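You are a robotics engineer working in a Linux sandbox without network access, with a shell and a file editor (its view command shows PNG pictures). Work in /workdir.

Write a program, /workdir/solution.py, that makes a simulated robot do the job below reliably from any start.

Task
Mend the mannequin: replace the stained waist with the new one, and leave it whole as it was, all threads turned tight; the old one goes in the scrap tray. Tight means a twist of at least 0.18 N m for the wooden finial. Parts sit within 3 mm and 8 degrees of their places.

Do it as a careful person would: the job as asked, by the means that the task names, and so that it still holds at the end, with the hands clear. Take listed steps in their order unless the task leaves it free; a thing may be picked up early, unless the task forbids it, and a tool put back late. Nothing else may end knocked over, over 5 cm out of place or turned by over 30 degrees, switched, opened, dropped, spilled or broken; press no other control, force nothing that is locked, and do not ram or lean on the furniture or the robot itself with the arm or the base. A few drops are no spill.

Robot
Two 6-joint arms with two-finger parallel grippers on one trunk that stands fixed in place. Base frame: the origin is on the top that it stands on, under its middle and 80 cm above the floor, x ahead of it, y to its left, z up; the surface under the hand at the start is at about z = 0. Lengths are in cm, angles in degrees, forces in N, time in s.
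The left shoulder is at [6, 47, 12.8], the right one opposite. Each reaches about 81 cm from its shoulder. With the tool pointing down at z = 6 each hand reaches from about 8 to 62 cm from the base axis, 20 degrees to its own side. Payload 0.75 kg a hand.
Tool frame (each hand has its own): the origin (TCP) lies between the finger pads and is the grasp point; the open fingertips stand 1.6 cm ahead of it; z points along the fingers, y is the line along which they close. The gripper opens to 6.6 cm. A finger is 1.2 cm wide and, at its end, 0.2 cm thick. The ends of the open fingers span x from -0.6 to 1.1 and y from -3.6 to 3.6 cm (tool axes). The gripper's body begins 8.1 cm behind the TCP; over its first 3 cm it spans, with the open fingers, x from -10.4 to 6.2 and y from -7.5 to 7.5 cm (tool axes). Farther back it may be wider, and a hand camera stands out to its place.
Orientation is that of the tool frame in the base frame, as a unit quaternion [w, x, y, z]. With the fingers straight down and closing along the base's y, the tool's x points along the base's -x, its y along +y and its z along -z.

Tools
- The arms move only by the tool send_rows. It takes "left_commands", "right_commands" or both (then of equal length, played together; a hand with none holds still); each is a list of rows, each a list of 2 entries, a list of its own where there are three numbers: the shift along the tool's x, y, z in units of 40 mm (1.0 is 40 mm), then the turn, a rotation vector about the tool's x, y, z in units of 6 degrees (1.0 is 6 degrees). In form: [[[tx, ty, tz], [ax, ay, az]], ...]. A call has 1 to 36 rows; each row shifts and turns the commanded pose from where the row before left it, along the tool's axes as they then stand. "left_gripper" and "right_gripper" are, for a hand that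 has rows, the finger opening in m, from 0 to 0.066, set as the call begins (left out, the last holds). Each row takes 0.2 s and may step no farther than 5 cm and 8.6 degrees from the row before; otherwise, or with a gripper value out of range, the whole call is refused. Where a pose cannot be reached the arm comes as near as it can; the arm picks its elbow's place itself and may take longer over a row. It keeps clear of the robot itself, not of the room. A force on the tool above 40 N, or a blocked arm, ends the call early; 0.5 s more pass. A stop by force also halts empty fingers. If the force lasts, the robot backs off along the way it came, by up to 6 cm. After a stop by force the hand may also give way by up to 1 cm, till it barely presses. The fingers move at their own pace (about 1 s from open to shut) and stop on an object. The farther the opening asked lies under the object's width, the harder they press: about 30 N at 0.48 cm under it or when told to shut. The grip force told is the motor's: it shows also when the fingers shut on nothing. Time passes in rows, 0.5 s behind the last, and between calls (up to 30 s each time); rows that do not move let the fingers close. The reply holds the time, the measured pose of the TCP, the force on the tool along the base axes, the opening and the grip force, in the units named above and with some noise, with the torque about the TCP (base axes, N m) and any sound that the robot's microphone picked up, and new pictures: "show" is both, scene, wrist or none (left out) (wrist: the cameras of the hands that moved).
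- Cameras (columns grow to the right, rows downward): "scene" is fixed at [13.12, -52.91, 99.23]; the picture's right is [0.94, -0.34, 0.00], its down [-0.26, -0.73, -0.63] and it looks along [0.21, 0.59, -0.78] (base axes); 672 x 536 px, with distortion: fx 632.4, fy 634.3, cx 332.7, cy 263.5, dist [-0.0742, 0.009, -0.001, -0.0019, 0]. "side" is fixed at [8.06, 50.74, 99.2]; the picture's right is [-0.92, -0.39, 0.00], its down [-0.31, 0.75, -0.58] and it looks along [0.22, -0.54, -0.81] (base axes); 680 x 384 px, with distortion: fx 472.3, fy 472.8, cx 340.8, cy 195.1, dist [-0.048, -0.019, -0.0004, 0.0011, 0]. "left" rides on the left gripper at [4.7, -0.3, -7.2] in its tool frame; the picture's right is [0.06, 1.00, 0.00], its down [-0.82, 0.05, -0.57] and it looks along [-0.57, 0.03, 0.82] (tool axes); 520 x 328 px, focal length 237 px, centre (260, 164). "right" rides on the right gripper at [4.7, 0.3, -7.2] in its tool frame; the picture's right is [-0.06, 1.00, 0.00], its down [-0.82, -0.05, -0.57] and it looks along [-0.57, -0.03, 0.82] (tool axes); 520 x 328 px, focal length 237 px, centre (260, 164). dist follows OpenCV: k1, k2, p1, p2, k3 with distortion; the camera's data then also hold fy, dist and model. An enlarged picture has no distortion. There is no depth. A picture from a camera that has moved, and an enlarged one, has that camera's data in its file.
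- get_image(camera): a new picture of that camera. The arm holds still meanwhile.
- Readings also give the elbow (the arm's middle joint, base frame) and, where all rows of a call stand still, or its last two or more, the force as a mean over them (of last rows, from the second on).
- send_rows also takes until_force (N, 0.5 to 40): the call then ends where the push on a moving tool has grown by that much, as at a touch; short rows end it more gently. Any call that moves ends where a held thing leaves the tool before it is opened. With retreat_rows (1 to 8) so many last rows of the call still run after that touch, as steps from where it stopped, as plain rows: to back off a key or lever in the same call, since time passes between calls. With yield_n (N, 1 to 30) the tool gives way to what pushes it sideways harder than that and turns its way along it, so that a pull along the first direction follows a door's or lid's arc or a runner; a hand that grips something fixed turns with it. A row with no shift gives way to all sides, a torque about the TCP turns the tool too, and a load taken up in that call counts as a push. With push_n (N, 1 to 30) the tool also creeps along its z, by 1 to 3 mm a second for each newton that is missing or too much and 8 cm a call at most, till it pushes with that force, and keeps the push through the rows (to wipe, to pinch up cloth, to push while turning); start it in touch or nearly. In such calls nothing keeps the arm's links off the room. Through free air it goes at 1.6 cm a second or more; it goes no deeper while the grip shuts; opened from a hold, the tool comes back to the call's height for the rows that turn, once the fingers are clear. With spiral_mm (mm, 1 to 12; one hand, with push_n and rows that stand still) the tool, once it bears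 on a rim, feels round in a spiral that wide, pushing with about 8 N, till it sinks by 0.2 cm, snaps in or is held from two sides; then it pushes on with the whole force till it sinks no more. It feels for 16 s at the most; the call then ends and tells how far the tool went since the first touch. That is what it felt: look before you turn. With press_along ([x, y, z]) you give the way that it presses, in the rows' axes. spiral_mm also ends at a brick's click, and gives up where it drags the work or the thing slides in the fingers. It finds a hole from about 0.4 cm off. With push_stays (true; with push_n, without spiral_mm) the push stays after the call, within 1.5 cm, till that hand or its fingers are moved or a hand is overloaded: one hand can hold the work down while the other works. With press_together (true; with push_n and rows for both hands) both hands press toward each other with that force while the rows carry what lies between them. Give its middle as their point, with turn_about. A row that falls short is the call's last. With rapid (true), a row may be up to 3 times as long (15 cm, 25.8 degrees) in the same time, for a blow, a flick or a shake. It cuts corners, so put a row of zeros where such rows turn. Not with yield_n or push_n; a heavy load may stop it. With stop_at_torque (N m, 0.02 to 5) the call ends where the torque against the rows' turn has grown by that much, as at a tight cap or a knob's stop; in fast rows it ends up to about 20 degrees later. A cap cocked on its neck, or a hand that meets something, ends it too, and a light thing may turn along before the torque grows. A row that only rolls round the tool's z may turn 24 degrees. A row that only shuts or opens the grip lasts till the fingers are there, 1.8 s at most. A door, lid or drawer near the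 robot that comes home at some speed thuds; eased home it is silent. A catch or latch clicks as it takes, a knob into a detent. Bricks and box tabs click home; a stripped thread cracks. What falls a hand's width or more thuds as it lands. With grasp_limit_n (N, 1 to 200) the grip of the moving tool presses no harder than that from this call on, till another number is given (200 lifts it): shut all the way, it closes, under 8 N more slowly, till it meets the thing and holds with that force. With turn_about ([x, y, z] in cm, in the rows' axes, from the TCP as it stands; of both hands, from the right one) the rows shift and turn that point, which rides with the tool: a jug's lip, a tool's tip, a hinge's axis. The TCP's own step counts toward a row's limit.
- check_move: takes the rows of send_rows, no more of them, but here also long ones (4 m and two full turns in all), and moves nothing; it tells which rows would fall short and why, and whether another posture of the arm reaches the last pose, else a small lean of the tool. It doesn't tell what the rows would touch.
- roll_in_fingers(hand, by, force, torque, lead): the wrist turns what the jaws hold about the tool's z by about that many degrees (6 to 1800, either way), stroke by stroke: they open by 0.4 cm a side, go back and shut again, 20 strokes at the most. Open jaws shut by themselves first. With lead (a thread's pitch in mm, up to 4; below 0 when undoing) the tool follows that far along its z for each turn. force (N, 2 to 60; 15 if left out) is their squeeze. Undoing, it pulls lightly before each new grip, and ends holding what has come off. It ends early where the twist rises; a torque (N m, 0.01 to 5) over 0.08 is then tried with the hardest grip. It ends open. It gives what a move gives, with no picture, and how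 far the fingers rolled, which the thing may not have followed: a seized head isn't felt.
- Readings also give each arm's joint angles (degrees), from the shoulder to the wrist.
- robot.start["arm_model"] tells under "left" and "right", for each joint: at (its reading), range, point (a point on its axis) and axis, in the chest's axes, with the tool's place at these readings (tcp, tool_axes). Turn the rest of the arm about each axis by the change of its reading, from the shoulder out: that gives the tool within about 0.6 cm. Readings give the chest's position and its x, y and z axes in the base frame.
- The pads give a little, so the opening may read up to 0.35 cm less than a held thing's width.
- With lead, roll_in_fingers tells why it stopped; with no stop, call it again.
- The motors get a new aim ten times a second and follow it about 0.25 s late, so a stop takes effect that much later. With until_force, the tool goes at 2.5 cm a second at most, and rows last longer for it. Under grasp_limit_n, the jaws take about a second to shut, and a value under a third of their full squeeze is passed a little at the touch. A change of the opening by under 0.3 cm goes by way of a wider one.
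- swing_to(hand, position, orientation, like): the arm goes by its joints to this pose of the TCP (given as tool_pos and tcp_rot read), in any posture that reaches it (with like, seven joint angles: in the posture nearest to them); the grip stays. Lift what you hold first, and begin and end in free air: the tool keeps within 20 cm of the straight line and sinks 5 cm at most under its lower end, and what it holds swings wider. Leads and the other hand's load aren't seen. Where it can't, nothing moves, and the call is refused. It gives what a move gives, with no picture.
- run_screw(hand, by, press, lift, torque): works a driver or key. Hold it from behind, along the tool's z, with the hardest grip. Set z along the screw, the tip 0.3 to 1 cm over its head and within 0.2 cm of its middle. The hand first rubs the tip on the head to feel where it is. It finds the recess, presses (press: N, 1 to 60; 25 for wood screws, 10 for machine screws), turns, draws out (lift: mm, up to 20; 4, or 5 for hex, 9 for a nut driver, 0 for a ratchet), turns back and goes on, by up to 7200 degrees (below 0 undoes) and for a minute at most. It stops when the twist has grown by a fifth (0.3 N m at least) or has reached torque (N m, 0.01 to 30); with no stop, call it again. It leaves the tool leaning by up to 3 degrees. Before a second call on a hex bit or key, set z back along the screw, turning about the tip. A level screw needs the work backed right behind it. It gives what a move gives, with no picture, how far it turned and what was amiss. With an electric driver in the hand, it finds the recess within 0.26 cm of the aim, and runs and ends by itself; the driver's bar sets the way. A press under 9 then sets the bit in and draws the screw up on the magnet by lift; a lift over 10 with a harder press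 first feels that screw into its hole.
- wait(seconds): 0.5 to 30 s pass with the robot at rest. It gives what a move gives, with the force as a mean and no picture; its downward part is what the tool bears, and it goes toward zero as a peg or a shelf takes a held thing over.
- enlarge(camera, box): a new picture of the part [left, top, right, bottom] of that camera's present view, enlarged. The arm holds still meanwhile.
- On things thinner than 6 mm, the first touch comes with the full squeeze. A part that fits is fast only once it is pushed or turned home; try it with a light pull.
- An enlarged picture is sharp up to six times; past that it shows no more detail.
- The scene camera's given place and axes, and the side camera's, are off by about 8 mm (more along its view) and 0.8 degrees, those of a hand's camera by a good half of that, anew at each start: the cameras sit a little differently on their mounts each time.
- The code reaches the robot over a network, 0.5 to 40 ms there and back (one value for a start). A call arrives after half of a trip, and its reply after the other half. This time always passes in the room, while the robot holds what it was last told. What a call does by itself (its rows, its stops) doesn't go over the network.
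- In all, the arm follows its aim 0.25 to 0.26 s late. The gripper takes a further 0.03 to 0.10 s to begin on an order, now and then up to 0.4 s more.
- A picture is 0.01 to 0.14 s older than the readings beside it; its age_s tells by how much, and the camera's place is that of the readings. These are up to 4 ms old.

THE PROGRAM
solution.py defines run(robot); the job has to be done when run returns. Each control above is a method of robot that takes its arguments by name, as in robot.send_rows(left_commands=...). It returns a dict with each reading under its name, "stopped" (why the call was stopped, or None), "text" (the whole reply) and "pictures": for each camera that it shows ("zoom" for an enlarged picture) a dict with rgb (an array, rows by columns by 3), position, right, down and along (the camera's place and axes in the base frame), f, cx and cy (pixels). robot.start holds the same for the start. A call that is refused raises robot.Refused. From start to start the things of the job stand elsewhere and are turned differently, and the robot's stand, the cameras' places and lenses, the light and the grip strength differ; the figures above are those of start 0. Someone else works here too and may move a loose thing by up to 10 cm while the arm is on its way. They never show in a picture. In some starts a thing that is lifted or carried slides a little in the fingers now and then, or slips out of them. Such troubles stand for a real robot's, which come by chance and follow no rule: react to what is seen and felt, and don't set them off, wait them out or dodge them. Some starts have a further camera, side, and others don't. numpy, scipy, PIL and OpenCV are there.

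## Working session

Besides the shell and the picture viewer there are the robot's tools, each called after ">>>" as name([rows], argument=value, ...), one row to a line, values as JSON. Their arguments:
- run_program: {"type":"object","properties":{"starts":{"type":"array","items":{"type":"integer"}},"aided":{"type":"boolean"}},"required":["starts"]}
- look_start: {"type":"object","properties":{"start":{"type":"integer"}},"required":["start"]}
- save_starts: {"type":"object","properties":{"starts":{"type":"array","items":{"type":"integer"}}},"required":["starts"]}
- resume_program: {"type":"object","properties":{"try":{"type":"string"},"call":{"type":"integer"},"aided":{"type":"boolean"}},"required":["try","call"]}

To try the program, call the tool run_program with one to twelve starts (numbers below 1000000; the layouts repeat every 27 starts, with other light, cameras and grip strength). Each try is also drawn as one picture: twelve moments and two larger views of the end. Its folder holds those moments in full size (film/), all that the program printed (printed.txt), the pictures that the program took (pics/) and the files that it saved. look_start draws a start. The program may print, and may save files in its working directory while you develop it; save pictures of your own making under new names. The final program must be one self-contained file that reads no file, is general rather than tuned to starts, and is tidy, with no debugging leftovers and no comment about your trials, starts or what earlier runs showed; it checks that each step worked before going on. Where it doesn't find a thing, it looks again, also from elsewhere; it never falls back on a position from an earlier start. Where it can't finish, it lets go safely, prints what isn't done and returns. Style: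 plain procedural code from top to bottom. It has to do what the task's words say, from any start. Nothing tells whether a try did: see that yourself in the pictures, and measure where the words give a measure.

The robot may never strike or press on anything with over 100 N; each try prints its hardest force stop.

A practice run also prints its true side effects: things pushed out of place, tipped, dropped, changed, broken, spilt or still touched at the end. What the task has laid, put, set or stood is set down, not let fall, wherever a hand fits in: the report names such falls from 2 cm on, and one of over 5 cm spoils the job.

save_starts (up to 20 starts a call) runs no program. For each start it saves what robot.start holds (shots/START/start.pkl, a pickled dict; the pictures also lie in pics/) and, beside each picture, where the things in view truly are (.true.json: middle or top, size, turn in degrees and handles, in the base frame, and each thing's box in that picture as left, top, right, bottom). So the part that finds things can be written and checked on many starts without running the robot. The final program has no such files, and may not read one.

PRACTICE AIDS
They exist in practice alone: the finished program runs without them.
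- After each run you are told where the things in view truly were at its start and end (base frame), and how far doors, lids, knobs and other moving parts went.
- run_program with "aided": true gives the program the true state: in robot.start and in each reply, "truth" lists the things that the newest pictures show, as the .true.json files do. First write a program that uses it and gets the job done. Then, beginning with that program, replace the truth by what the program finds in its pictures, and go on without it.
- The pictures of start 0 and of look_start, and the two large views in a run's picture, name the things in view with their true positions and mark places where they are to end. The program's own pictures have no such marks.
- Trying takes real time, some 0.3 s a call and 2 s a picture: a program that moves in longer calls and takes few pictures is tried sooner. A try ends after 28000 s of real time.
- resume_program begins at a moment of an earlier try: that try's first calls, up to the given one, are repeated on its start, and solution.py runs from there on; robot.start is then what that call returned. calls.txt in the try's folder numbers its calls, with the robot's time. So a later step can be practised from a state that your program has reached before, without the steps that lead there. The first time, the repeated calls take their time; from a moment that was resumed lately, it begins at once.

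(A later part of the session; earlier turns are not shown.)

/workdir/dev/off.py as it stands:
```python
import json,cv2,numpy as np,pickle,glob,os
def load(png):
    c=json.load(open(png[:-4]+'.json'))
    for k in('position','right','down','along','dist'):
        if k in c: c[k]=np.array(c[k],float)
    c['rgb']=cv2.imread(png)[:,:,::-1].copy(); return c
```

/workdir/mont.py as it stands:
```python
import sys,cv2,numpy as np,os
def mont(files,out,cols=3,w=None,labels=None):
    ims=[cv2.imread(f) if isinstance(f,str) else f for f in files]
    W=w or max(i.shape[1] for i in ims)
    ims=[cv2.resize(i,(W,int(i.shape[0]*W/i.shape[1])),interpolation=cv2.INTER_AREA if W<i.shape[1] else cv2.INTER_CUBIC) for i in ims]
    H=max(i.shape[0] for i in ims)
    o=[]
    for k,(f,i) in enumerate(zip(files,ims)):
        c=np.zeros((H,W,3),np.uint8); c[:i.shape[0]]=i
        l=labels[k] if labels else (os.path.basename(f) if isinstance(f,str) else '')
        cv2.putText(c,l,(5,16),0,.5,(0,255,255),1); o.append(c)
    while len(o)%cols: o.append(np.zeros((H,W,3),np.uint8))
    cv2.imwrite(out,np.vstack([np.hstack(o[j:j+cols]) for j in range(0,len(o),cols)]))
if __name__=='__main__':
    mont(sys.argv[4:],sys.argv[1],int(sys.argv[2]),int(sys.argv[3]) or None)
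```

```bash
cd /workdir; grep -n "stroke\|tighten\|STOPPED\|>>" runs/014_start10/log.txt | cut -c1-260
```

```text
483:[588 t1053] stroke 0 None 129 Tz 0.12 0.1 [-6.6  8.4 -6.5] finial [31.6, 5.6, 27.8] y72.0 t1 | stand [31.4, 5.6, 13.0] y-87.0 t0
486:[594 t1069] stroke 1 None 130 Tz 0.07 0.14 [-8.   7.2 -4.2] finial [31.4, 5.6, 27.1] y-50.0 t0 | stand [31.4, 5.6, 13.0] y-87.0 t0
492:[601 t1088] stroke 2 None 131 Tz 0.0 0.13 [-9.5  9.1 -9.3] finial [31.4, 5.6, 27.0] y-172.0 t0 | stand [31.4, 5.6, 13.0] y-87.0 t0
494:[606 t1104] stroke 3 None 131 Tz -0.1 0.15 [-9.3 10.9 -4. ] finial [31.4, 5.6, 27.0] y57.0 t0 | stand [31.4, 5.6, 13.0] y-87.0 t0
500:[613 t1122] stroke 4 None 131 Tz -0.03 0.1 [-9.4 10.8 -3.9] finial [31.4, 5.6, 26.9] y-69.0 t0 | stand [31.4, 5.6, 13.0] y-87.0 t0
503:[619 t1138] stroke 5 None 130 Tz 0.08 0.07 [-0.1 -2.1 -0.2] finial [31.4, 5.6, 26.9] y166.0 t0 | stand [31.4, 5.6, 13.0] y-87.0 t0
509:[626 t1156] stroke 6 None 130 Tz -0.01 0.02 [ 1.5 -2.5  2.5] finial [31.4, 5.6, 26.9] y37.0 t0 | stand [31.4, 5.6, 13.0] y-87.0 t0
511:[631 t1170] stroke 7 None 130 Tz 0.02 0.16 [-7.1  9.  -3.1] finial [31.4, 5.6, 26.8] y-87.0 t0 | stand [31.4, 5.6, 13.0] y-87.0 t0
516:[637 t1187] stroke 8 None 130 Tz -0.07 0.14 [-9.8 11.  -1.2] finial [31.4, 5.6, 26.8] y141.0 t0 | stand [31.4, 5.6, 13.0] y-87.0 t0
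518:[642 t1204] stroke 9 None 130 Tz -0.04 0.1 [-6.4  7.1 -1.9] finial [31.4, 5.6, 26.8] y21.0 t0 | stand [31.4, 5.6, 13.0] y-87.0 t0
524:[649 t1220] stroke 10 None 130 Tz 0.09 0.16 [-7.3 10.1 -5.1] finial [31.4, 5.6, 26.7] y-90.0 t0 | stand [31.4, 5.6, 13.0] y-87.0 t0
527:[655 t1234] stroke 11 None 130 Tz 0.06 0.14 [-7.8  9.6 -2.2] finial [31.4, 5.6, 26.7] y141.0 t0 | stand [31.4, 5.6, 13.0] y-87.0 t0
532:[661 t1250] stroke 12 None 129 Tz -0.05 0.15 [-7.7  9.5 -3.3] finial [31.4, 5.6, 26.7] y21.0 t0 | stand [31.4, 5.6, 13.0] y-87.0 t0
535:[667 t1269] stroke 13 None 130 Tz -0.08 0.15 [-10.1  11.8  -3.7] finial [31.4, 5.6, 26.6] y-109.0 t0 | stand [31.4, 5.6, 13.0] y-87.0 t0
540:[673 t1286] stroke 14 None 130 Tz -0.11 0.15 [-9.7 10.5 -2.5] finial [31.4, 5.6, 26.6] y129.0 t0 | stand [31.4, 5.6, 13.0] y-87.0 t0
542:[678 t1302] stroke 15 None 131 Tz -0.03 0.13 [ -9.   10.5 -10.1] finial [31.4, 5.6, 26.6] y1.0 t0 | stand [31.4, 5.6, 13.0] y-87.0 t0
547:[684 t1319] stroke 16 None 131 Tz 0.06 0.11 [-6.6  6.9 -1.8] finial [31.4, 5.6, 26.5] y-123.0 t0 | stand [31.4, 5.6, 13.0] y-87.0 t0
550:[690 t1336] stroke 17 None 130 Tz 0.0 0.14 [-6.9  7.4 -0.9] finial [31.4, 5.6, 26.5] y111.0 t0 | stand [31.4, 5.6, 13.0] y-88.0 t0
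556:[696 t1349]    STOPPED stopped in row 5 (left hand): the torque grew by the amount asked; the commanded pose is now the measured one []
557:[697 t1349] stroke 18 stopped in row 5 (left hand): the torque grew by the amount asked; the commanded pose is now the measured one 28 Tz 0.0 -0.16 [-1.6  4.6 -6.1] finial [31.4, 5.6, 26.5] y88.0 t0 | stand [31.4, 5.6, 13.0] y-88.0 t0
560:[703 t1356] tighten 0 0.1 [ 0.38 -0.02  0.2 ] [ 2.8 -7.6  6.5] finial [31.4, 5.6, 26.5] y85.0 t0 | stand [31.4, 5.6, 13.0] y-88.0 t0
561:[705 t1358] tighten 1 -0.9 [0.37 0.03 0.21] [ 3.8 -9.7  7.3] finial [31.4, 5.6, 26.5] y82.0 t0 | stand [31.4, 5.6, 13.0] y-88.0 t0
562:[707 t1359] tighten 2 -0.2 [0.26 0.18 0.18] [-0.6 -0.3  9.6] finial [31.4, 5.6, 26.5] y80.0 t0 | stand [31.4, 5.6, 13.0] y-88.0 t0
563:[709 t1360] tighten 3 -0.8 [0.29 0.04 0.2 ] [-0.2 -2.1 11.1] finial [31.4, 5.6, 26.5] y77.0 t0 | stand [31.4, 5.6, 13.0] y-88.0 t0
564:[711 t1362] tighten 4 -0.5 [0.13 0.11 0.17] [-2.   2.   3.6] finial [31.4, 5.6, 26.5] y74.0 t0 | stand [31.4, 5.6, 13.0] y-88.0 t0
565:[713 t1363] tighten 5 -0.2 [ 0.33 -0.01  0.22] [-0.1 -2.8 10.9] finial [31.4, 5.6, 26.5] y72.0 t0 | stand [31.4, 5.6, 13.0] y-88.0 t0
566:[715 t1364] tighten 6 -0.4 [-0.02 -0.15  0.23] [-4.8  5.6 -0.5] finial [31.4, 5.6, 26.5] y69.0 t0 | stand [31.4, 5.6, 13.0] y-88.0 t0
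567:[717 t1366] tighten 7 -0.1 [-0.04 -0.05  0.19] [-1.8  2.9  1.2] finial [31.4, 5.6, 26.5] y66.0 t0 | stand [31.4, 5.6, 13.0] y-88.0 t0
568:[719 t1367] tighten 8 -0.7 [0.36 0.09 0.25] [ 2.3 -6.2 10.4] finial [31.4, 5.6, 26.5] y64.0 t0 | stand [31.4, 5.6, 13.0] y-88.0 t0
569:[721 t1368] tighten 9 -0.3 [-0.29 -0.12  0.22] [-4.8  4.6 -0.5] finial [31.4, 5.6, 26.5] y62.0 t0 | stand [31.4, 5.6, 13.0] y-88.0 t0
570:[723 t1370] tighten 10 -0.4 [-0.04 -0.21  0.3 ] [-2.1  2.5  0.2] finial [31.4, 5.6, 26.5] y61.0 t0 | stand [31.4, 5.6, 13.0] y-88.0 t0
571:[725 t1371] tighten 11 -0.4 [-0.01 -0.12  0.23] [-4.1  2.7  0.3] finial [31.4, 5.6, 26.5] y60.0 t0 | stand [31.4, 5.6, 13.0] y-88.0 t0
```

```bash
cd /workdir && for s in 6 8 9; do echo == $s; grep -v "^  File\|^    [a-z~^]" runs/014_start$s/log.txt | tail -n 22 | cut -c1-200; done
```

```text
== 6
[454 t861]    #84 look_at_stand left stand 0.67 [-0.04 -0.05 -0.06] [-0.2 -0.1 -0.3] 0.3s stand [32.0, -4.0, 13.0] y-90.0 t0
[454 t861]    #85 measure_height left neck 0.78 [0.02 0.01 0.01] [-0.1  0.   0.2] 0.1s neck [32.1, -4.0, 23.7] y-90.0 t0
[454 t861] measure_height left neck -> 0.019470169560516837
[457 t866] plan_leg finial -> (('right', 20), array([30.82, -5.36, 25.4 ]), -45)
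[459 t871]    #86 look_at right finial 0.75 [ 0.41  0.16 -0.12] [ 0.4 -0.7 -0. ] 0.2s finial [45.6, -14.6, 1.7] y57.0 t0
[460 t873]       glide approach z8.1 [-0.04  0.02 -0.13] 0.4 F [-7.6 -4.3 -0.4] g 6.6
[461 t874]       glide approach z4.9 [0.08 0.03 0.08] 0.2 F [-0.3 -0.1  2.6] g 6.6
[462 t874]    #87 look_at right finial 0.72 [-0.06 -0.06  0.18] [-0.  -0.1 -0. ] 0.2s finial [45.6, -14.6, 1.7] y57.0 t0
[463 t877]       glide settle z1.7 [0.05 0.02 0.15] 0.2 F [-1.3 -1.9  6.4] g 6.6
[464 t878]       glide settle z1.7 [0.05 0.   0.14] 0.1 F [ 2.1 -0.3  9. ] g 6.6
[465 t879]       glide settle z1.7 [0.05 0.   0.15] 0.2 F [-1.1 -2.3  7.6] g 6.6
[466 t882] grasp right finial -> 2.69
[467 t883]       glide pick z2.9 [-0.23 -0.15 -0.77] 1.2 F [ 0.9  1.4 -4.9] g 2.69
[468 t885]       glide pick z5.9 [-0.02  0.07 -0.17] 0.3 F [ 1.   1.3 -4.7] g 2.69
[469 t887]       glide pick z8.9 [-0.13  0.03 -0.09] 0.2 F [ 1.   1.1 -4.4] g 2.69
[470 t887]    #88 look_in_hand right finial 0.76 [ 0.02 -0.12  0.21] [-0.3 -0.3 -0. ] 0.1s finial [45.5, -14.6, 8.6] y56.0 t0
[472 t893]    #89 look_at_stand right stand 0.33 [ 0.21  0.02 -0.1 ] [-0.2  0.2 -0.2] 0.6s stand [32.0, -4.0, 13.0] y-90.0 t0
[472 t893] Traceback (most recent call last):
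                                                                ~~~~^^^^^^^^^^^^^^^^^^^^^^^^
    (put_on_post if over_post(goal) else put_down)(robot,hand,goal)
<run_path>.Setback: the mannequin is not where it was

== 8
[389 t765]       glide lower z30.6 [-0.05 -0.01  0.03] 0.4 F [6.8 7.9 3.6] g 5.51
[390 t766]       glide lower z30.2 [ 0.02 -0.03  0.13] 0.2 F [1.5 0.4 3.3] g 5.51
[391 t768]       glide lower z29.9 [-0.04 -0.1  -0.01] 0.2 F [1.5 3.3 3.7] g 5.51
[392 t769]       glide lower z29.7 [ 0.12 -0.03  0.07] 0.5 F [2.2 2.  3.6] g 5.51
[393 t770]       glide lower z29.4 [-0.07  0.06  0.04] 0.1 F [0.7 2.1 2.5] g 5.51
[393 t770] lower right -> 10.740946995298462
[394 t772]       glide lower z29.0 [-0.04  0.03  0.01] 0.1 F [2.5 4.4 2.8] g 5.51
[395 t773]       glide lower z28.5 [ 0.05  0.01 -0.04] 0.3 F [3.7 4.6 3.2] g 5.51
[396 t774]       glide lower z28.0 [-0.07 -0.01 -0.09] 0.2 F [2.1 2.1 3.6] g 5.51
[397 t776]       glide lower z27.5 [-0.08  0.04  0.25] 0.6 F [1.5 1.4 5.2] g 5.51
[398 t777]       glide lower z26.4 [-0.09  0.06  0.07] 0.4 F [0.5 0.4 6.5] g 5.47
[399 t779]       glide lower z24.9 [-0.12  0.09  1.36] 1.8 F [-0.6 -4.1 15.3] g 5.47
[399 t779] lower right -> 7.567452297222726
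[401 t781]       glide release z28.0 [ 0.15 -0.12 -1.21] 1.9 F [ 0.7  3.2 -3.8] g 6.6
[402 t784]       glide release z31.9 [-0.18 -0.   -0.36] 0.5 F [ 0.5  1.1 -4.4] g 6.6
[403 t784]    #73 look_at_stand right stand 0.00 [0. 0. 0.] [0. 0. 0.] 0.0s stand [28.2, -4.4, 13.0] y-87.0 t0
[403 t784] Traceback (most recent call last):
                                                                ~~~~^^^^^^^^^^^^^^^^^^^^^^^^
    (put_on_post if over_post(goal) else put_down)(robot,hand,goal)
           ~~~~~~~~~~~~~~^^^^^^^^^^^^^^^^^^^
<run_path>.Setback: the mannequin is not where it was

== 9
[204 t467]    #40 look_at_stand right stand 0.64 [ 0.03 -0.02  0.08] [ 0.1 -0.3 -0.1] 0.4s stand [22.2, -4.6, 13.0] y-94.0 t0
[205 t469]       glide approach z27.0 [ 0.15  0.07 -0.12] 0.5 F [1.8 0.4 4.4] g 6.59
[206 t470]       glide approach z24.5 [-0.04  0.09 -0.09] 0.2 F [ 0.4 -0.1  2.9] g 6.59
[207 t470]    #41 look_at_stand right stand 0.65 [ 0.    0.02 -0.02] [ 0.1 -0.4 -0.2] 0.5s stand [22.2, -4.6, 13.0] y-94.0 t0
[208 t473]       glide settle z22.1 [ 0.08 -0.13 -0.19] 0.2 F [-2.3 -5.6 -2.5] g 6.59
[209 t474]       glide settle z22.1 [-0.   -0.05 -0.03] 0.2 F [-2.1 -4.9 -4.3] g 6.59
[210 t476] grasp right shoulder -> 4.5
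[211 t477]       glide pick z23.1 [-0.06 -0.05 -0.26] 0.6 F [ 2.3  5.7 -5.4] g 4.5
[212 t480]       glide pick z26.9 [-0.07 -0.09 -0.03] 0.4 F [ 0.4  0.1 -5.4] g 4.5
[213 t482]       glide pick z30.8 [-0.02  0.01 -0.13] 0.1 F [-2.4 -6.8 -7. ] g 4.5
[214 t482]    #42 look_in_hand right shoulder 0.80 [0.04 0.01 0.05] [ 0.4 -0.1 -0.1] 0.2s shoulder [22.2, -4.6, 29.8] y-94.0 t0
[216 t487]    #43 look_in_hand right shoulder 0.86 [-0.01 -0.   -0.  ] [0.1 0.3 0.1] 0.2s shoulder [19.1, -32.4, 8.7] y-61.0 t1
[217 t489]       glide lower z7.2 [0.13 0.06 0.11] 0.8 F [ 0.6 -1.4  2.9] g 4.5
[218 t491]       glide lower z4.7 [0.13 0.11 0.12] 0.3 F [ 0.9 -0.6  3.2] g 4.5
[219 t492]    STOPPED None ["right hand out of reach, approached as far as the arm can: row 1 (row 1: the arm would meet the robot's body; short by 0.5 cm and 0.0 degrees)"]
[219 t492]       glide lower z3.4 [0.16 0.11 1.27] 0.3 F [ 1.6 -0.1  2.9] g 4.5
[219 t492] Traceback (most recent call last):
                                                    ~~~~^^^^^^^^^^^^^^^
    (put_on_post if over_post(goal) else put_down)(robot,hand,goal)
         ~~~~~~^^^^^^^^^^^^^^^^^^^^^^^^
<run_path>.Setback: the arm was stopped: out of reach
```

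```bash
cd /workdir && for s in 7 12 10; do echo == $s; awk '/plan_leg finial/{c++} c>=2' runs/014_start$s/log.txt | grep -v "^  File\|^    [a-z~^]" | head -n 75 | tail -n 62 | cut -c1-170; done
```

```text
== 7
[488 t893]    #90 look_in_hand left finial 0.83 [-0.03 -0.04  0.05] [-0.   0.1  0. ] 0.1s finial [31.8, 1.1, 30.4] y-96.0 t0
[489 t895]       glide put_on_post z29.9 [ 0.02 -0.15 -0.22] 0.1 F [  9.5 -16.2  10. ] g 2.69
[490 t895]    #91 look_at_stand left stand 0.71 [ 0.06 -0.04 -0.09] [0.2 0.4 0.2] 0.4s stand [32.0, 1.0, 13.0] y-90.0 t0
[491 t896]       glide lower z29.2 [ 0.   -0.14 -0.09] 0.1 F [  8.6 -16.8   9.2] g 2.69
[492 t898]       glide lower z28.6 [0.08 0.04 0.02] 0.1 F [  9.1 -15.4   8.5] g 2.69
[493 t899]       glide lower z28.2 [0.05 0.11 0.06] 0.3 F [  8.6 -15.    8.4] g 2.69
[494 t900]       glide lower z27.9 [ 0.03  0.09 -0.02] 0.1 F [-2.5  2.9 -1.1] g 2.69
[495 t902]       glide lower z27.7 [-0.    0.1   0.23] 0.2 F [  9.  -15.2   8.3] g 2.69
[496 t903]       glide lower z27.4 [-0.03  0.1   0.48] 0.7 F [  8.2 -12.6  10.1] g 2.69
[496 t903] lower left -> 0.57176995507659
[497 t905]       glide put_on_post z30.4 [-0.02 -0.08 -0.37] 0.4 F [ -7.8  13.6 -10.6] g 2.69
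[498 t905]    #92 look_in_hand left finial 0.83 [-0.01 -0.01  0.01] [0. 0. 0.] 0.1s finial [31.9, 1.1, 29.9] y-96.0 t0
[499 t906]       glide put_on_post z29.9 [ 0.08 -0.11 -0.17] 0.3 F [  7.9 -13.2   7.3] g 2.69
[500 t906]    #93 look_at_stand left stand 0.70 [ 0.06 -0.04 -0.05] [0.3 0.3 0.1] 0.4s stand [32.0, 1.0, 13.0] y-90.0 t0
[501 t908]       glide lower z29.2 [ 0.06 -0.15 -0.12] 0.1 F [  8.2 -16.7   9. ] g 2.69
[502 t909]       glide lower z28.6 [-0.01 -0.03 -0.02] 0.1 F [  9.3 -16.8   8.4] g 2.69
[503 t910]       glide lower z28.2 [-0.06  0.05  0.06] 0.2 F [ 2.  -5.1 -1.5] g 2.69
[504 t912]       glide lower z27.9 [-0.08  0.08  0.07] 0.2 F [  8.8 -15.4   7.8] g 2.69
[505 t913]       glide lower z27.7 [-0.03 -0.04  0.15] 0.3 F [ 3.  -3.4  5.6] g 2.69
[506 t914]       glide lower z27.4 [ 0.01 -0.07  0.3 ] 0.4 F [  6.9 -12.6   7. ] g 2.69
[506 t914] lower left -> 0.39319379836976864
[507 t916]       glide put_on_post z30.4 [-0.01  0.09 -0.12] 0.5 F [ -6.9  13.  -10.4] g 2.69
[508 t916]    #94 look_in_hand left finial 0.85 [ 0.  0. -0.] [ 0.1 -0.   0. ] 0.1s finial [31.9, 1.3, 30.1] y-96.0 t1
[509 t918]       glide put_on_post z29.9 [ 0.08 -0.06 -0.41] 0.3 F [ 10.1 -15.9   9. ] g 2.69
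[510 t918]    #95 look_at_stand left stand 0.69 [-0.    0.02 -0.06] [0.1 0.2 0.1] 0.4s stand [32.0, 1.0, 13.0] y-90.0 t0
[511 t919]       glide lower z29.2 [-0.04 -0.09 -0.03] 0.1 F [  9.  -16.9   9.3] g 2.69
[512 t921]       glide lower z28.6 [ 0.02 -0.06 -0.07] 0.1 F [  8.2 -16.2   9. ] g 2.69
[513 t922]       glide lower z28.2 [-0.04  0.08  0.01] 0.2 F [  9.3 -15.7   8.1] g 2.69
[514 t923]       glide lower z27.9 [-0.    0.01  0.11] 0.1 F [  7.6 -13.9   7.6] g 2.69
[515 t925]       glide lower z27.7 [-0.05  0.07  0.28] 0.2 F [  8.8 -15.4   8.5] g 2.69
[516 t926]       glide lower z27.4 [-0.07  0.07  0.53] 1.0 F [ 5.5 -9.8 13.2] g 2.69
[516 t926] lower left -> 0.6251553016071831
[517 t927]       glide put_on_post z30.4 [-0.05  0.09 -0.37] 0.5 F [-8.4 13.  -9.8] g 2.69
[518 t927]    #96 look_in_hand left finial 0.84 [-0. -0.  0.] [ 0.  -0.1  0. ] 0.1s finial [31.9, 1.3, 29.8] y-96.0 t1
[519 t929]       glide put_on_post z29.9 [-0.04  0.07  0.61] 0.4 F [ 4.1 -5.3  4.6] g 2.69
[520 t929]    #97 look_at_stand left stand 0.73 [-0.   -0.04  0.05] [0.3 0.1 0.2] 0.5s stand [32.0, 1.0, 13.0] y-90.0 t0
[521 t931]       glide lower z29.2 [ 0.18 -0.15 -0.62] 0.5 F [  8.6 -14.1   7.6] g 2.69
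[522 t932]       glide lower z28.6 [ 0.14 -0.09 -0.34] 0.4 F [  9.3 -15.5   8.9] g 2.69
[523 t934]       glide lower z28.2 [-0.02 -0.09 -0.07] 0.3 F [  9.6 -15.9   8.8] g 2.69
[524 t935]       glide lower z27.9 [-0.07  0.05  0.01] 0.0 F [  8.6 -16.    7.4] g 2.69
[525 t936]       glide lower z27.7 [-0.06  0.04  0.27] 0.6 F [  6.3 -10.5  10.1] g 2.69
[526 t938]       glide lower z27.4 [-0.07  0.04  0.52] 0.7 F [ 1.1 -2.  10. ] g 2.69
[526 t938] lower left -> 0.6142858175079375
[527 t939]       glide put_on_post z30.4 [ 0.11 -0.05 -0.34] 0.6 F [-8.3 14.5 -9.7] g 2.69
[528 t939]    #98 look_in_hand left finial 0.84 [ 0. -0. -0.] [ 0.  -0.1  0. ] 0.1s finial [32.0, 1.1, 29.9] y-96.0 t1
[529 t941]       glide put_on_post z29.9 [ 0.1  -0.05 -0.28] 0.4 F [ 10.3 -18.    9.4] g 2.69
[530 t941]    #99 look_at_stand left stand 0.70 [0.01 0.01 0.  ] [0.1 0.2 0. ] 0.5s stand [32.0, 1.0, 13.0] y-90.0 t0
[531 t942]       glide lower z29.2 [-0.01  0.14 -0.22] 0.2 F [ 10.5 -15.9   8.4] g 2.69
[532 t944]       glide lower z28.6 [0.03 0.02 0.16] 0.2 F [  9.3 -15.3   8.4] g 2.69
[533 t945]       glide lower z28.2 [ 0.02 -0.02 -0.16] 0.3 F [  9.7 -14.6   8.1] g 2.69
[534 t946]       glide lower z27.9 [-0.07 -0.11  0.11] 0.5 F [  8.  -13.3   6.9] g 2.69
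[535 t948]       glide lower z27.7 [-0.08 -0.07  0.22] 0.5 F [  9.  -14.9   7.8] g 2.69
[536 t949]       glide lower z27.4 [-0.08 -0.05  0.44] 1.0 F [  7.9 -14.5  10.9] g 2.69
[536 t949] lower left -> 0.5341709314220893
[537 t951]       glide put_on_post z30.4 [-0.    0.16 -0.39] 0.7 F [ -7.9  13.8 -10.3] g 2.69
[538 t951]    #100 look_in_hand left finial 0.83 [ 0.  0. -0.] [ 0.1  0.  -0. ] 0.1s finial [31.9, 1.3, 29.9] y-96.0 t1
[539 t952]       glide put_on_post z29.9 [ 0.05 -0.08  0.  ] 0.3 F [  6.8 -12.3   8. ] g 2.69
[540 t952]    #101 look_at_stand left stand 0.70 [ 0.03 -0.06 -0.  ] [0.3 0.2 0.1] 0.5s stand [32.0, 1.0, 13.0] y-90.0 t0
[541 t954]       glide lower z29.2 [ 0.18 -0.08 -0.41] 0.6 F [ 10.1 -15.7  10.2] g 2.69
[542 t956]       glide lower z28.6 [-0.05 -0.02 -0.17] 0.3 F [  9.1 -16.5   9.9] g 2.69
[543 t957]       glide lower z28.2 [-0.02  0.08  0.13] 0.1 F [ 2.2 -4.1 -1. ] g 2.69
[544 t958]       glide lower z27.9 [0.01 0.01 0.02] 0.2 F [ 6.9 -9.8  4.6] g 2.69
== 12
[478 t887]    #91 look_in_hand left finial 0.79 [ 0.02 -0.   -0.  ] [-0.2  0.3  0. ] 0.2s finial [29.5, 0.6, 30.4] y173.0 t1
[479 t889]       glide put_on_post z30.0 [ 0.07 -0.19 -0.09] 0.4 F [  7.1 -12.7   7.3] g 2.81
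[480 t889]    #92 look_at_stand left stand 0.63 [-0.1  -0.04  0.01] [ 0.6 -0.2  0.6] 0.5s stand [29.7, 0.3, 13.0] y-90.0 t0
[481 t891]       glide lower z29.3 [ 0.04 -0.1  -0.16] 0.1 F [  6.8 -15.    6.9] g 2.81
[482 t892]       glide lower z28.7 [ 0.03 -0.07 -0.04] 0.2 F [  6.7 -14.2   7.5] g 2.81
[483 t893]       glide lower z28.3 [ 0.02  0.01 -0.04] 0.2 F [  7.5 -13.7   6.4] g 2.81
[484 t895]       glide lower z28.0 [0.   0.01 0.04] 0.2 F [  6.3 -13.6   7.6] g 2.81
[485 t896]       glide lower z27.7 [-0.    0.02  0.21] 0.5 F [  5.9 -12.9   8.1] g 2.81
[486 t897]       glide lower z27.5 [-0.01  0.05  0.44] 0.6 F [-0.7  2.6  3.2] g 2.81
[486 t897] lower left -> 0.5419604028892913
[487 t899]       glide put_on_post z30.5 [-0.05  0.12 -0.24] 0.7 F [-6.  11.6 -9.1] g 2.81
[488 t899]    #93 look_in_hand left finial 0.78 [ 0. -0.  0.] [-0.1  1.3  0. ] 0.1s finial [29.5, 0.7, 30.1] y173.0 t1
[489 t900]       glide put_on_post z30.0 [-0.    0.06 -0.01] 0.2 F [-2.1  4.9 -1.6] g 2.81
[490 t900]    #94 look_at_stand left stand 0.62 [-0.02 -0.06 -0.06] [ 0.5 -0.2  0.5] 0.6s stand [29.7, 0.3, 13.0] y-90.0 t0
[491 t902]       glide lower z29.3 [ 0.1  -0.1  -0.31] 0.4 F [  8.4 -15.6   7.8] g 2.81
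[492 t903]       glide lower z28.7 [ 0.07 -0.08 -0.16] 0.2 F [  7.6 -16.    7.9] g 2.81
[493 t905]       glide lower z28.3 [ 0.03  0.01 -0.01] 0.2 F [  7.1 -14.    7.7] g 2.81
[494 t906]       glide lower z28.0 [0.02 0.04 0.18] 0.4 F [  7.3 -12.    6.7] g 2.81
[495 t907]       glide lower z27.7 [0.01 0.01 0.25] 0.3 F [  6.8 -13.8   7.4] g 2.81
[496 t909]       glide lower z27.5 [-0.03  0.08  0.47] 0.8 F [  6.  -12.8   9. ] g 2.81
[496 t909] lower left -> 0.5637093973447165
[497 t910]       glide put_on_post z30.5 [-0.07  0.12 -0.29] 0.8 F [-6.3 13.  -8.8] g 2.81
[498 t910]    #95 look_in_hand left finial 0.78 [0. 0. 0.] [0.  0.6 0. ] 0.1s finial [29.4, 0.7, 30.0] y173.0 t0
[499 t912]       glide put_on_post z30.0 [-0.01 -0.06  0.01] 0.2 F [ 3.7 -4.4  3. ] g 2.81
[500 t912]    #96 look_at_stand left stand 0.60 [-0.01 -0.03  0.02] [ 0.2 -0.2  0.4] 0.5s stand [29.7, 0.3, 13.0] y-90.0 t0
[501 t914]       glide lower z29.3 [ 0.01 -0.3  -0.4 ] 0.5 F [  7.4 -15.5   8.3] g 2.81
[502 t915]       glide lower z28.7 [-0.1  -0.05 -0.16] 0.5 F [  7.6 -15.9   7.2] g 2.81
[503 t916]       glide lower z28.3 [ 0.03  0.05 -0.02] 0.2 F [  6.7 -15.6   6.9] g 2.81
[504 t917]       glide lower z28.0 [ 0.07  0.03 -0.02] 0.3 F [ 3.2 -5.8  1.5] g 2.81
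[505 t919]       glide lower z27.7 [0.06 0.03 0.23] 0.3 F [  5.7 -12.8   8.6] g 2.81
[506 t920]       glide lower z27.5 [0.04 0.06 0.48] 1.0 F [  6.6 -13.1  10.7] g 2.81
[506 t920] lower left -> 0.5758802168732551
[507 t922]       glide put_on_post z30.5 [-0.14  0.15 -0.18] 0.7 F [-5.5 13.  -9.7] g 2.81
[508 t922]    #97 look_in_hand left finial 0.77 [0. 0. 0.] [ 0.  -0.1  0. ] 0.1s finial [29.4, 0.7, 30.1] y173.0 t1
[509 t923]       glide put_on_post z30.0 [ 0.06 -0.17 -0.32] 0.3 F [  8.5 -15.8   8.7] g 2.81
[510 t923]    #98 look_at_stand left stand 0.62 [-0.   -0.02 -0.04] [ 0.  -0.2  0.2] 0.5s stand [29.7, 0.3, 13.0] y-90.0 t0
[511 t925]       glide lower z29.3 [-0.   -0.03 -0.12] 0.4 F [  7.4 -15.6   7.5] g 2.81
[512 t926]       glide lower z28.7 [-0.01  0.03 -0.06] 0.0 F [ 3.  -4.5  0. ] g 2.81
[513 t928]       glide lower z28.3 [-0.   -0.05  0.01] 0.2 F [  6.6 -11.9   5.5] g 2.81
[514 t929]       glide lower z28.0 [ 0.01 -0.02  0.02] 0.1 F [  6.  -14.6   6.5] g 2.81
[515 t930]       glide lower z27.7 [-0.02  0.04  0.27] 0.3 F [  7.  -14.4   8.4] g 2.81
[516 t932]       glide lower z27.5 [-0.01  0.03  0.52] 1.0 F [ 3.6 -7.5 11.3] g 2.81
[516 t932] lower left -> 0.6122718468010859
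[517 t933]       glide put_on_post z30.5 [-0.06  0.09 -0.36] 0.6 F [-6.7 12.1 -8.9] g 2.81
[518 t933]    #99 look_in_hand left finial 0.78 [-0.01  0.01 -0.  ] [ 0.1 -0.1  0. ] 0.1s finial [29.5, 0.6, 29.9] y174.0 t1
[519 t934]       glide put_on_post z30.0 [ 0.16 -0.13 -0.3 ] 0.3 F [ 6.1 -9.8  4.9] g 2.81
[520 t934]    #100 look_at_stand left stand 0.62 [0.01 0.01 0.03] [ 0.1 -0.1  0.2] 0.6s stand [29.7, 0.3, 13.0] y-90.0 t0
[521 t936]       glide lower z29.3 [ 0.02 -0.02 -0.15] 0.2 F [  7.5 -16.    8.6] g 2.81
[522 t938]       glide lower z28.7 [ 0.02  0.01 -0.06] 0.2 F [  7.5 -15.    7.5] g 2.81
[523 t939]       glide lower z28.3 [-0.01  0.01  0.04] 0.4 F [  7.  -15.7   6.6] g 2.81
[524 t940]       glide lower z28.0 [-0.01  0.05  0.12] 0.3 F [-0.5  0.4 -0.2] g 2.81
[525 t942]       glide lower z27.7 [-0.04 -0.05  0.22] 0.5 F [  7.2 -14.    8.9] g 2.81
[526 t943]       glide lower z27.5 [-0.01 -0.05  0.42] 0.7 F [  6.1 -12.8  10.3] g 2.81
[526 t943] lower left -> 0.5220281609020745
[527 t944]       glide put_on_post z30.5 [-0.09  0.18 -0.25] 0.6 F [-6.8 13.  -8.4] g 2.81
[528 t944]    #101 look_in_hand left finial 0.78 [0. 0. 0.] [ 0.1  0.1 -0. ] 0.1s finial [29.5, 0.7, 30.0] y174.0 t1
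[529 t946]       glide put_on_post z30.0 [-0.03  0.07  0.18] 0.4 F [ 1.5 -3.4  1. ] g 2.81
[530 t946]    #102 look_at_stand left stand 0.61 [-0.02  0.    0.02] [ 0.4 -0.   0.1] 0.4s stand [29.7, 0.3, 13.0] y-90.0 t0
[531 t948]       glide lower z29.3 [ 0.1  -0.14 -0.46] 0.4 F [  6.8 -15.3   7.3] g 2.81
[532 t949]       glide lower z28.7 [ 0.1  -0.06 -0.12] 0.2 F [  7.8 -14.7   7.5] g 2.81
[533 t950]       glide lower z28.3 [-0.04 -0.05 -0.11] 0.1 F [  8.2 -15.3   7.2] g 2.81
[534 t952]       glide lower z28.0 [-0.06 -0.03  0.04] 0.5 F [  6.8 -14.3   6.9] g 2.81
== 10
[520 t963]    #98 look_at_stand left stand 0.52 [ 0.11 -0.37  0.09] [-0.5  0.5  0.4] 0.5s stand [31.4, 5.6, 13.0] y-87.0 t0
[522 t966]    #99 look_in_hand left finial 0.82 [ 0.04 -0.06  0.05] [ 0.1  1.1 -0. ] 0.1s finial [31.2, 5.6, 30.5] y-158.0 t1
[523 t968]       glide put_on_post z30.0 [ 0.    0.05 -0.02] 0.3 F [-6.6  8.2 -6.8] g 2.69
[524 t968]    #100 look_at_stand left stand 0.61 [ 0.15  0.22 -0.06] [ 0.1  0.3 -0.1] 0.5s stand [31.4, 5.6, 13.0] y-87.0 t0
[525 t969]       glide lower z29.3 [ 0.09 -0.12 -0.13] 0.4 F [  8.5 -10.4   6.1] g 2.69
[526 t971]       glide lower z28.7 [-0.05  0.08  0.08] 0.3 F [ 6.5 -9.6  4.2] g 2.69
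[527 t972]       glide lower z28.3 [0.01 0.05 0.2 ] 0.3 F [ 0.5 -0.5  4.8] g 2.69
[528 t973]       glide lower z28.0 [ 0.07 -0.04  0.01] 0.2 F [ 1.7 -2.7  3.6] g 2.69
[529 t975]       glide lower z27.7 [ 0.05 -0.03  0.16] 0.1 F [ 4.7 -6.8  4.2] g 2.69
[530 t976]       glide lower z27.5 [ 0.   -0.06  0.32] 0.5 F [  8.  -10.2   8.2] g 2.69
[530 t976] lower left -> 0.41863943100901224
[531 t978]       glide put_on_post z30.5 [-0.02 -0.01 -0.24] 0.3 F [-6.1  9.2 -7.3] g 2.69
[532 t978]    #101 look_in_hand left finial 0.83 [ 0.01 -0.01  0.01] [-0.  -0.1 -0. ] 0.1s finial [31.4, 5.8, 30.1] y-158.0 t1
[533 t979]       glide put_on_post z30.0 [ 0.08 -0.04 -0.37] 0.7 F [  7.8 -11.9   6. ] g 2.69
[534 t979]    #102 look_at_stand left stand 0.62 [ 0.05  0.04 -0.07] [-0.4  0.5 -0.1] 0.5s stand [31.4, 5.6, 13.0] y-87.0 t0
[535 t981]       glide lower z29.3 [-0.07  0.02 -0.11] 0.3 F [  8.  -11.8   5.8] g 2.69
[536 t982]       glide lower z28.7 [0.04 0.02 0.09] 0.2 F [ 4.7 -6.6  3. ] g 2.69
[537 t983]       glide lower z28.3 [-0.02 -0.02 -0.03] 0.2 F [ 6.5 -8.9  5.3] g 2.69
[538 t985]       glide lower z28.0 [ 0.01 -0.02 -0.1 ] 0.1 F [  7.6 -10.7   6.5] g 2.69
[539 t986]       glide lower z27.7 [-0.01 -0.02  0.14] 0.5 F [  6.6 -10.7   8. ] g 2.69
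[540 t987]       glide lower z27.5 [-0.02 -0.04  0.37] 0.5 F [ 5.2 -7.9 11. ] g 2.69
[540 t987] lower left -> 0.46652766507983046
[541 t989]       glide put_on_post z30.5 [-0.08  0.1  -0.18] 0.5 F [-8.2  8.7 -7.7] g 2.69
[542 t989]    #103 look_in_hand left finial 0.84 [ 0.01 -0.01  0.01] [ 0.  0. -0.] 0.1s finial [31.3, 5.9, 30.1] y-159.0 t1
[543 t990]       glide put_on_post z30.0 [-0.    0.05 -0.07] 0.4 F [ 5.7 -8.6  5.2] g 2.69
[544 t990]    #104 look_at_stand left stand 0.62 [0.02 0.02 0.  ] [-0.2  0.2 -0.2] 0.5s stand [31.4, 5.6, 13.0] y-87.0 t0
[545 t992]       glide lower z29.3 [ 0.11 -0.05 -0.1 ] 0.2 F [  7.5 -10.4   6.1] g 2.69
[546 t993]       glide lower z28.7 [ 0.03  0.01 -0.11] 0.2 F [ 6.6 -9.9  5. ] g 2.69
[547 t995]       glide lower z28.3 [ 0.05  0.03 -0.04] 0.4 F [  7.7 -11.1   6.3] g 2.69
[548 t996]       glide lower z28.0 [-0.04  0.02 -0.01] 0.2 F [-1.5  1.7 -1.2] g 2.69
[549 t997]       glide lower z27.7 [-0.04  0.03  0.24] 0.3 F [ 2.4 -4.   3.1] g 2.69
[550 t999]       glide lower z27.5 [-0.04 -0.    0.49] 0.9 F [ 6.8 -8.5  9.8] g 2.69
[550 t999] lower left -> 0.5831462053796983
[551 t1000]       glide put_on_post z30.5 [-0.11 -0.02 -0.34] 0.6 F [-6.4  8.6 -7.7] g 2.69
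[552 t1000]    #105 look_in_hand left finial 0.84 [ 0. -0.  0.] [ 0.   0.1 -0. ] 0.1s finial [31.3, 5.7, 29.9] y-159.0 t1
[553 t1002]       glide put_on_post z30.0 [ 0.11 -0.   -0.31] 0.4 F [ 6.4 -8.9  4.6] g 2.69
[554 t1002]    #106 look_at_stand left stand 0.62 [-0.01  0.02 -0.04] [-0.5  0.2 -0. ] 0.5s stand [31.4, 5.6, 13.0] y-87.0 t0
[555 t1004]       glide lower z29.3 [ 0.11 -0.1  -0.07] 0.4 F [  8.1 -11.7   6.6] g 2.69
[556 t1005]       glide lower z28.7 [-0.08  0.1  -0.01] 0.2 F [  7.9 -10.9   5. ] g 2.69
[557 t1006]       glide lower z28.3 [-0.01  0.02 -0.04] 0.2 F [ 0.5 -1.3  3. ] g 2.69
[558 t1008]       glide lower z28.0 [-0.02  0.01  0.25] 0.3 F [ 2.1 -2.6  4.3] g 2.69
[559 t1009]       glide lower z27.7 [ 0.02 -0.06  0.3 ] 0.2 F [ 4.4 -6.2  5.4] g 2.69
[560 t1010]       glide lower z27.5 [ 0.05 -0.07  0.43] 1.0 F [  8.6 -11.6   9.2] g 2.69
[560 t1010] lower left -> 0.5235185388767114
[561 t1012]       glide put_on_post z30.5 [-0.07  0.07 -0.41] 0.6 F [-7.4  9.  -6.7] g 2.69
[562 t1012]    #107 look_in_hand left finial 0.81 [ 0. -0.  0.] [-0.  -0.1 -0. ] 0.1s finial [31.3, 5.8, 29.8] y-159.0 t1
[563 t1013]       glide put_on_post z30.0 [ 0.03 -0.01 -0.02] 0.5 F [ 4.8 -6.2  3.8] g 2.69
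[564 t1013]    #108 look_at_stand left stand 0.57 [ 0.02  0.04 -0.07] [-0.4  0.2 -0.1] 0.5s stand [31.4, 5.6, 13.0] y-87.0 t0
[565 t1015]       glide lower z29.3 [-0.01 -0.03 -0.39] 0.5 F [  7.  -11.9   5.4] g 2.69
[566 t1016]       glide lower z28.7 [-0.03 -0.07 -0.14] 0.3 F [  8.4 -10.6   5.8] g 2.69
[567 t1018]       glide lower z28.3 [-0.02  0.07 -0.02] 0.2 F [ 5.  -8.1  2.7] g 2.69
[568 t1019]       glide lower z28.0 [ 0.06 -0.04  0.01] 0.2 F [ 4.1 -4.6  2.4] g 2.69
[569 t1020]       glide lower z27.7 [-0.03 -0.05  0.2 ] 0.4 F [  8.5 -11.3   6. ] g 2.69
[570 t1022]       glide lower z27.5 [-0.04 -0.1   0.18] 0.4 F [ 5.1 -7.8  5.7] g 2.69
[570 t1022] lower left -> 0.27616773153670593
[571 t1023]       glide lower z27.2 [-0.04 -0.13  0.21] 0.5 F [  9.2 -13.1   7.1] g 2.69
[572 t1024]       glide lower z26.9 [-0.04 -0.12  0.5 ] 1.0 F [  6.8 -11.3  11.1] g 2.69
[572 t1024] lower left -> -0.008070075608330285
[574 t1028]       glide release z29.7 [ 0.03  0.37 -0.74] 1.7 F [ 0.9 -2.1 -3.2] g 6.58
[575 t1030]       glide release z34.8 [-0.05 -0.04 -0.05] 0.5 F [-6.9  7.5 -7.8] g 6.58
[576 t1030]    #109 look_at_stand left stand 0.59 [ 0.06 -0.07 -0.12] [-0.2  0.2  0. ] 0.4s stand [31.4, 5.6, 13.0] y-87.0 t0
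[576 t1030]    #110 measure_height left finial 0.72 [-0.03 -0.02  0.11] [-0.1 -0.  -0. ] 0.1s finial [31.4, 5.6, 27.1] y-158.0 t0
```

```bash
cd /workdir && cat > dev/c1.py <<'E'
exec(open('/workdir/dev/vis.py').read())
ims=[];lab=[]
for s in (6,7,8,9,10,12):
    L=pickle.load(open(f'runs/014_start{s}/log.pkl','rb'))['log']
    for e in L:
        if e['tag']=='under': ims.append(e['view']['rgb'][:,:,::-1].copy()); lab.append(str(s))
print(len(ims),[i.shape for i in ims])
mont(ims,'v/a.png',4,300,lab)
E
python3 dev/c1.py
```

```text
12 [(538, 672, 3), (385, 680, 3), (538, 672, 3), (385, 680, 3), (538, 672, 3), (385, 680, 3), (538, 672, 3), (385, 680, 3), (538, 672, 3), (385, 680, 3), (538, 672, 3), (385, 680, 3)]
```

View /workdir/v/a.png

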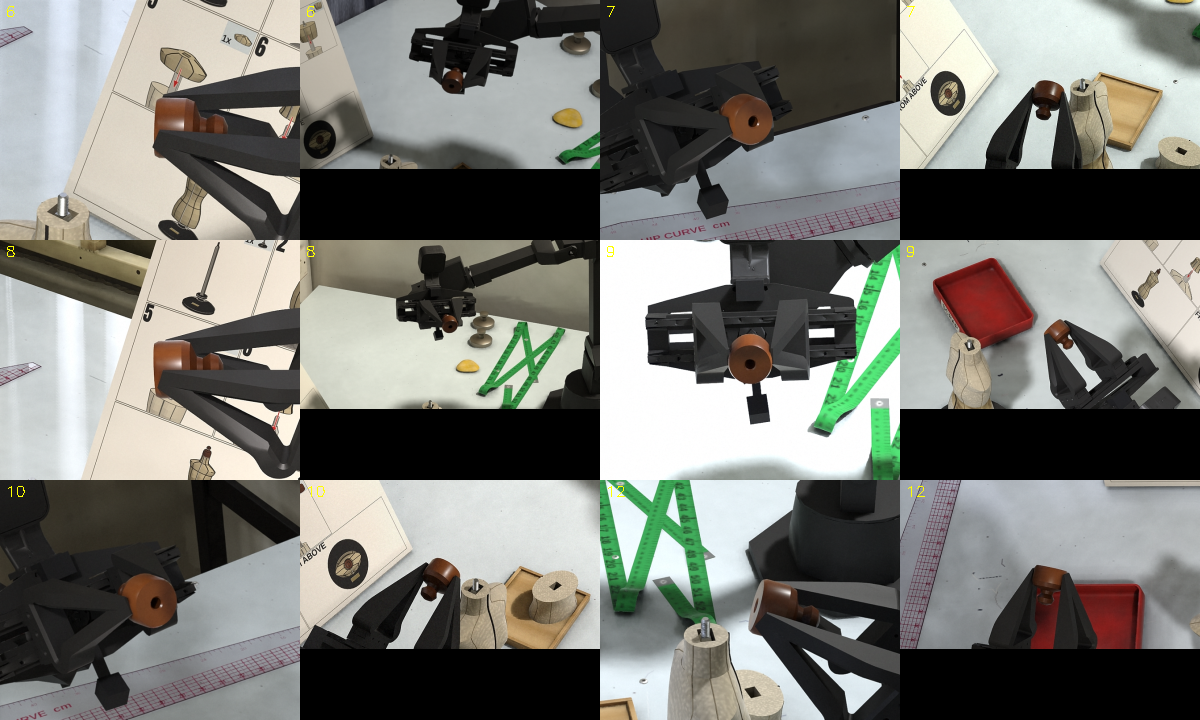

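```bash
cd /workdir && cat > dev/c1.py <<'E'
exec(open('/workdir/dev/vis.py').read())
ims=[];lab=[]
for s,(u,v) in ((7,(148,118)),(9,(150,118)),(10,(152,120))):
    L=pickle.load(open(f'runs/014_start{s}/log.pkl','rb'))['log']
    e=[e for e in L if e['tag']=='under'][0]; im=e['view']['rgb'][:,:,::-1]; u=int(u*2.24); v=int(v*2.24)
    ims.append(np.clip(im[v-75:v+75,u-75:u+75]*1.5,0,255).astype(np.uint8)); lab.append(str(s))
mont(ims,'v/a.png',3,400,lab)
E
python3 dev/c1.py; for s in 6 7 8 9 10 12; do echo == $s; grep "plan_leg\|lower .* ->\|measure_height .* ->\|comes_off\|turning_range" runs/014_start$s/log.txt | awk '/comes_off.*True/{f=1} /turning_range/{print} f' | sed 's/array//; s/np.float64//g; s/\([0-9]\.[0-9][0-9]\)[0-9]*/\1/g' | cut -d']' -f2- | tr '\n' ';' | cut -c1-1900; echo; done
```

```text
== 6
 turning_range -> ('right', (-5.79), (124.20)); comes_off right -> True; plan_leg finial -> (('right', 20), ([ 44., -16.,   0.]), 0); lower right -> 0.06; plan_leg neck -> (('left', 45), ([18.,  6.,  0.]), -120); lower left -> -0.06; plan_leg shoulder -> (('right', 45), ([ 48., -30.,   0.]), 150); lower right -> 0.11; plan_leg bust -> (('left', 45), ([48.,  0.,  0.]), -90); lower left -> 0.02; plan_leg stained waist -> (('left', 58), ([34.89, 16.85,  0.4 ]), 0); lower left -> -0.05; plan_leg new waist -> (('right', 58), ([30.82, -5.36, 10.8 ]), -90); lower right -> 14.58; lower right -> -0.09; measure_height right new waist -> -0.01; plan_leg bust -> (('left', 45), ([30.82, -5.36, 14.8 ]), -90); lower left -> 10.86; lower left -> -0.00; measure_height left bust -> -0.03; plan_leg shoulder -> (('right', 45), ([30.82, -5.36, 19.8 ]), -90); lower right -> 5.84; lower right -> -0.05; measure_height right shoulder -> -0.04; plan_leg neck -> (('left', 45), ([30.82, -5.36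, 22.6 ]), -90); lower left -> 2.91; lower left -> 0.01; measure_height left neck -> 0.01; plan_leg finial -> (('right', 20), ([30.82, -5.36, 25.4 ]), -45);

== 7
 turning_range -> ('left', (-116.25), (-6.25)); comes_off left -> True; plan_leg finial -> (('left', 20), ([48.,  2.,  0.]), -90); lower left -> -0.09; plan_leg neck -> (('left', 45), ([18., 12.,  0.]), -120); lower left -> 0.02; plan_leg shoulder -> (('right', 45), ([ 20., -28.,   0.]), 150); lower right -> 0.05; plan_leg bust -> (('right', 45), ([ 48., -26.,   0.]), 120); lower right -> 0.08; plan_leg stained waist -> (('left', 58), ([35.2, 23.3,  0.4]), 1); lower left -> -0.04; plan_leg new waist -> (('right', 58), ([31.25,  0.98, 10.8 ]), -89); lower right -> 14.67; lower right -> -0.06; measure_height right new waist -> 0.02; plan_leg bust -> (('right', 45), ([31.25,  0.98, 14.8 ]), -89); lower right -> 10.71; lower right -> -0.07; measure_height right bust -> 0.09; plan_leg shoulder -> (('right', 45), ([31.25,  0.98, 19.8 ]), -89); lower right -> 5.70; lower right -> -0.00; measure_height right shoulder -> -0.04; plan_leg neck -> (('left', 45), ([31.25,  0.98, 22.6 ]), -89); lower left -> 3.10; lower left -> 2.92; lower left -> -0.00; measure_height left neck -> -0.00; plan_leg finial -> (('left', 20), ([31.25,  0.98, 25.4 ]), -104); lower left -> 0.57; lower left -> 0.39; lower left -> 0.62; lower left -> 0.61; lower left -> 0.53; lower left -> 0.61; lower left -> 0.61;

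== 8
 turning_range -> ('right', (-2.24), (127.75)); comes_off right -> True; plan_leg finial -> (('right', 20), ([ 40., -16.,   0.]), 0); lower right -> -0.18; plan_leg neck -> (('left', 45), ([16.,  8.,  0.]), -120); lower left -> 0.02; plan_leg shoulder -> (('right', 45), ([48., -2.,  0.]), -90); lower right -> -0.16; plan_leg bust -> (('right', 45), ([ 48., -28.,   0.]), 120); lower right -> -0.06; plan_leg stained waist -> (('left', 58), ([36.26, 18.74,  0.4 ]), 0); lower left -> 0.01; plan_leg new waist -> (('right', 32), ([ 20., -26.,   0.]), 150); lower right -> 0.04; plan_leg new waist -> (('right', 58), ([28.15, -3.98, 10.8 ]), -87); lower right -> 14.71; lower right -> -0.15; measure_height right new waist -> -0.08; plan_leg bust -> (('right', 45), ([28.15, -3.98, 14.8 ]), -87); lower right -> 10.74; lower right -> 7.56;

== 9
 turning_range -> ('right', (5.72), (135.72)); comes_off right -> True; plan_leg finial -> (('right', 20), ([ 26., -20.,   0.]), 0); lower right -> -0.14; plan_leg neck -> (('left', 45), ([16., 14.,  0.]), -120); lower left -> 0.02; plan_leg shoulder -> (('right', 45), ([ 18., -32.,   0.]), -60);

== 10
 turning_range -> ('left', (-123.77), (6.22)); comes_off left -> True; plan_leg finial -> (('left', 20), ([48.,  8.,  0.]), -150); lower left -> -0.27; plan_leg neck -> (('right', 45), ([16., -2.,  0.]), -30); lower right -> -0.08; plan_leg shoulder -> (('right', 45), ([ 18., -18.,   0.]), 0); lower right -> -0.08; plan_leg bust -> (('right', 45), ([48., -8.,  0.]), 180); lower right -> -0.02; plan_leg stained waist -> (('left', 58), ([36.47, 27.43,  0.4 ]), 0); lower left -> -0.08; plan_leg new waist -> (('right', 45), ([ 36., -28.,   0.]), 120); lower right -> -0.00; plan_leg new waist -> (('right', 58), ([31.64,  4.71, 10.8 ]), -88); lower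 right -> 14.73; lower right -> -0.00; measure_height right new waist -> 0.01; plan_leg bust -> (('right', 45), ([31.64,  4.71, 14.8 ]), -88); lower right -> 10.87; lower right -> -0.16; measure_height right bust -> 0.03; plan_leg shoulder -> (('right', 45), ([31.64,  4.71, 19.8 ]), -88); lower right -> 5.94; lower right -> 5.71; lower right -> -0.07; measure_height right shoulder -> -0.03; plan_leg neck -> (('right', 45), ([31.64,  4.71, 22.6 ]), -88); lower right -> 2.70; lower right -> -0.02; measure_height right neck -> 0.01; plan_leg finial -> (('left', 20), ([31.64,  4.71, 25.4 ]), 137); lower left -> 0.41; lower left -> 0.46; lower left -> 0.58; lower left -> 0.52; lower left -> 0.27; lower left -> -0.00; measure_height left finial -> 0.69; turning_range -> ('left', (-123.77), (6.22)); turning_range -> ('left', (-123.77), (6.22)); measure_height left finial -> 0.61; measure_height left finial -> 0.52; measure_height left finial -> 0.46; measure_height left finial -> 0.39; measure_height left finial -> 0.33; measure_height left finial -> 0.25; measure_height left finial -> 0.19; measure_height left finial -> 0.13; measure_height left finial -> 0.07;

== 12
 turning_range -> ('left', (-129.35), (0.64)); comes_off left -> True; plan_leg finial -> (('left', 20), ([18., 12.,  0.]), 0); lower left -> -0.06; plan_leg neck -> (('left', 45), ([46.,  0.,  0.]), -90); lower left -> 0.08; plan_leg shoulder -> (('right', 45), ([ 48., -30.,   0.]), -120); lower right -> -0.04; plan_leg bust -> (('right', 45), ([ 48., -14.,   0.]), 180); lower right -> -0.12; plan_leg stained waist -> (('left', 58), ([35.31, 21.91,  0.4 ]), -1); lower left -> -0.03; plan_leg new waist -> (('right', 58), ([29.  , -0.91, 10.8 ]), -90); lower right -> 14.64; lower right -> -0.02; measure_height right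 new waist -> -0.01; plan_leg bust -> (('right', 45), ([29.  , -0.91, 14.8 ]), -90); lower right -> 10.84; lower right -> -0.02; measure_height right bust -> 0.02; plan_leg shoulder -> (('right', 45), ([29.  , -0.91, 19.8 ]), -90); lower right -> 5.85; lower right -> 0.03; measure_height right shoulder -> 0.02; plan_leg neck -> (('left', 45), ([29.  , -0.91, 22.6 ]), -90); lower left -> 3.03; lower left -> 0.07; measure_height left neck -> 0.00; plan_leg finial -> (('left', 20), ([29.  , -0.91, 25.4 ]), 120); lower left -> 0.54; lower left -> 0.56; lower left -> 0.57; lower left -> 0.61; lower left -> 0.52; lower left -> 0.59; lower left -> 0.59;
```

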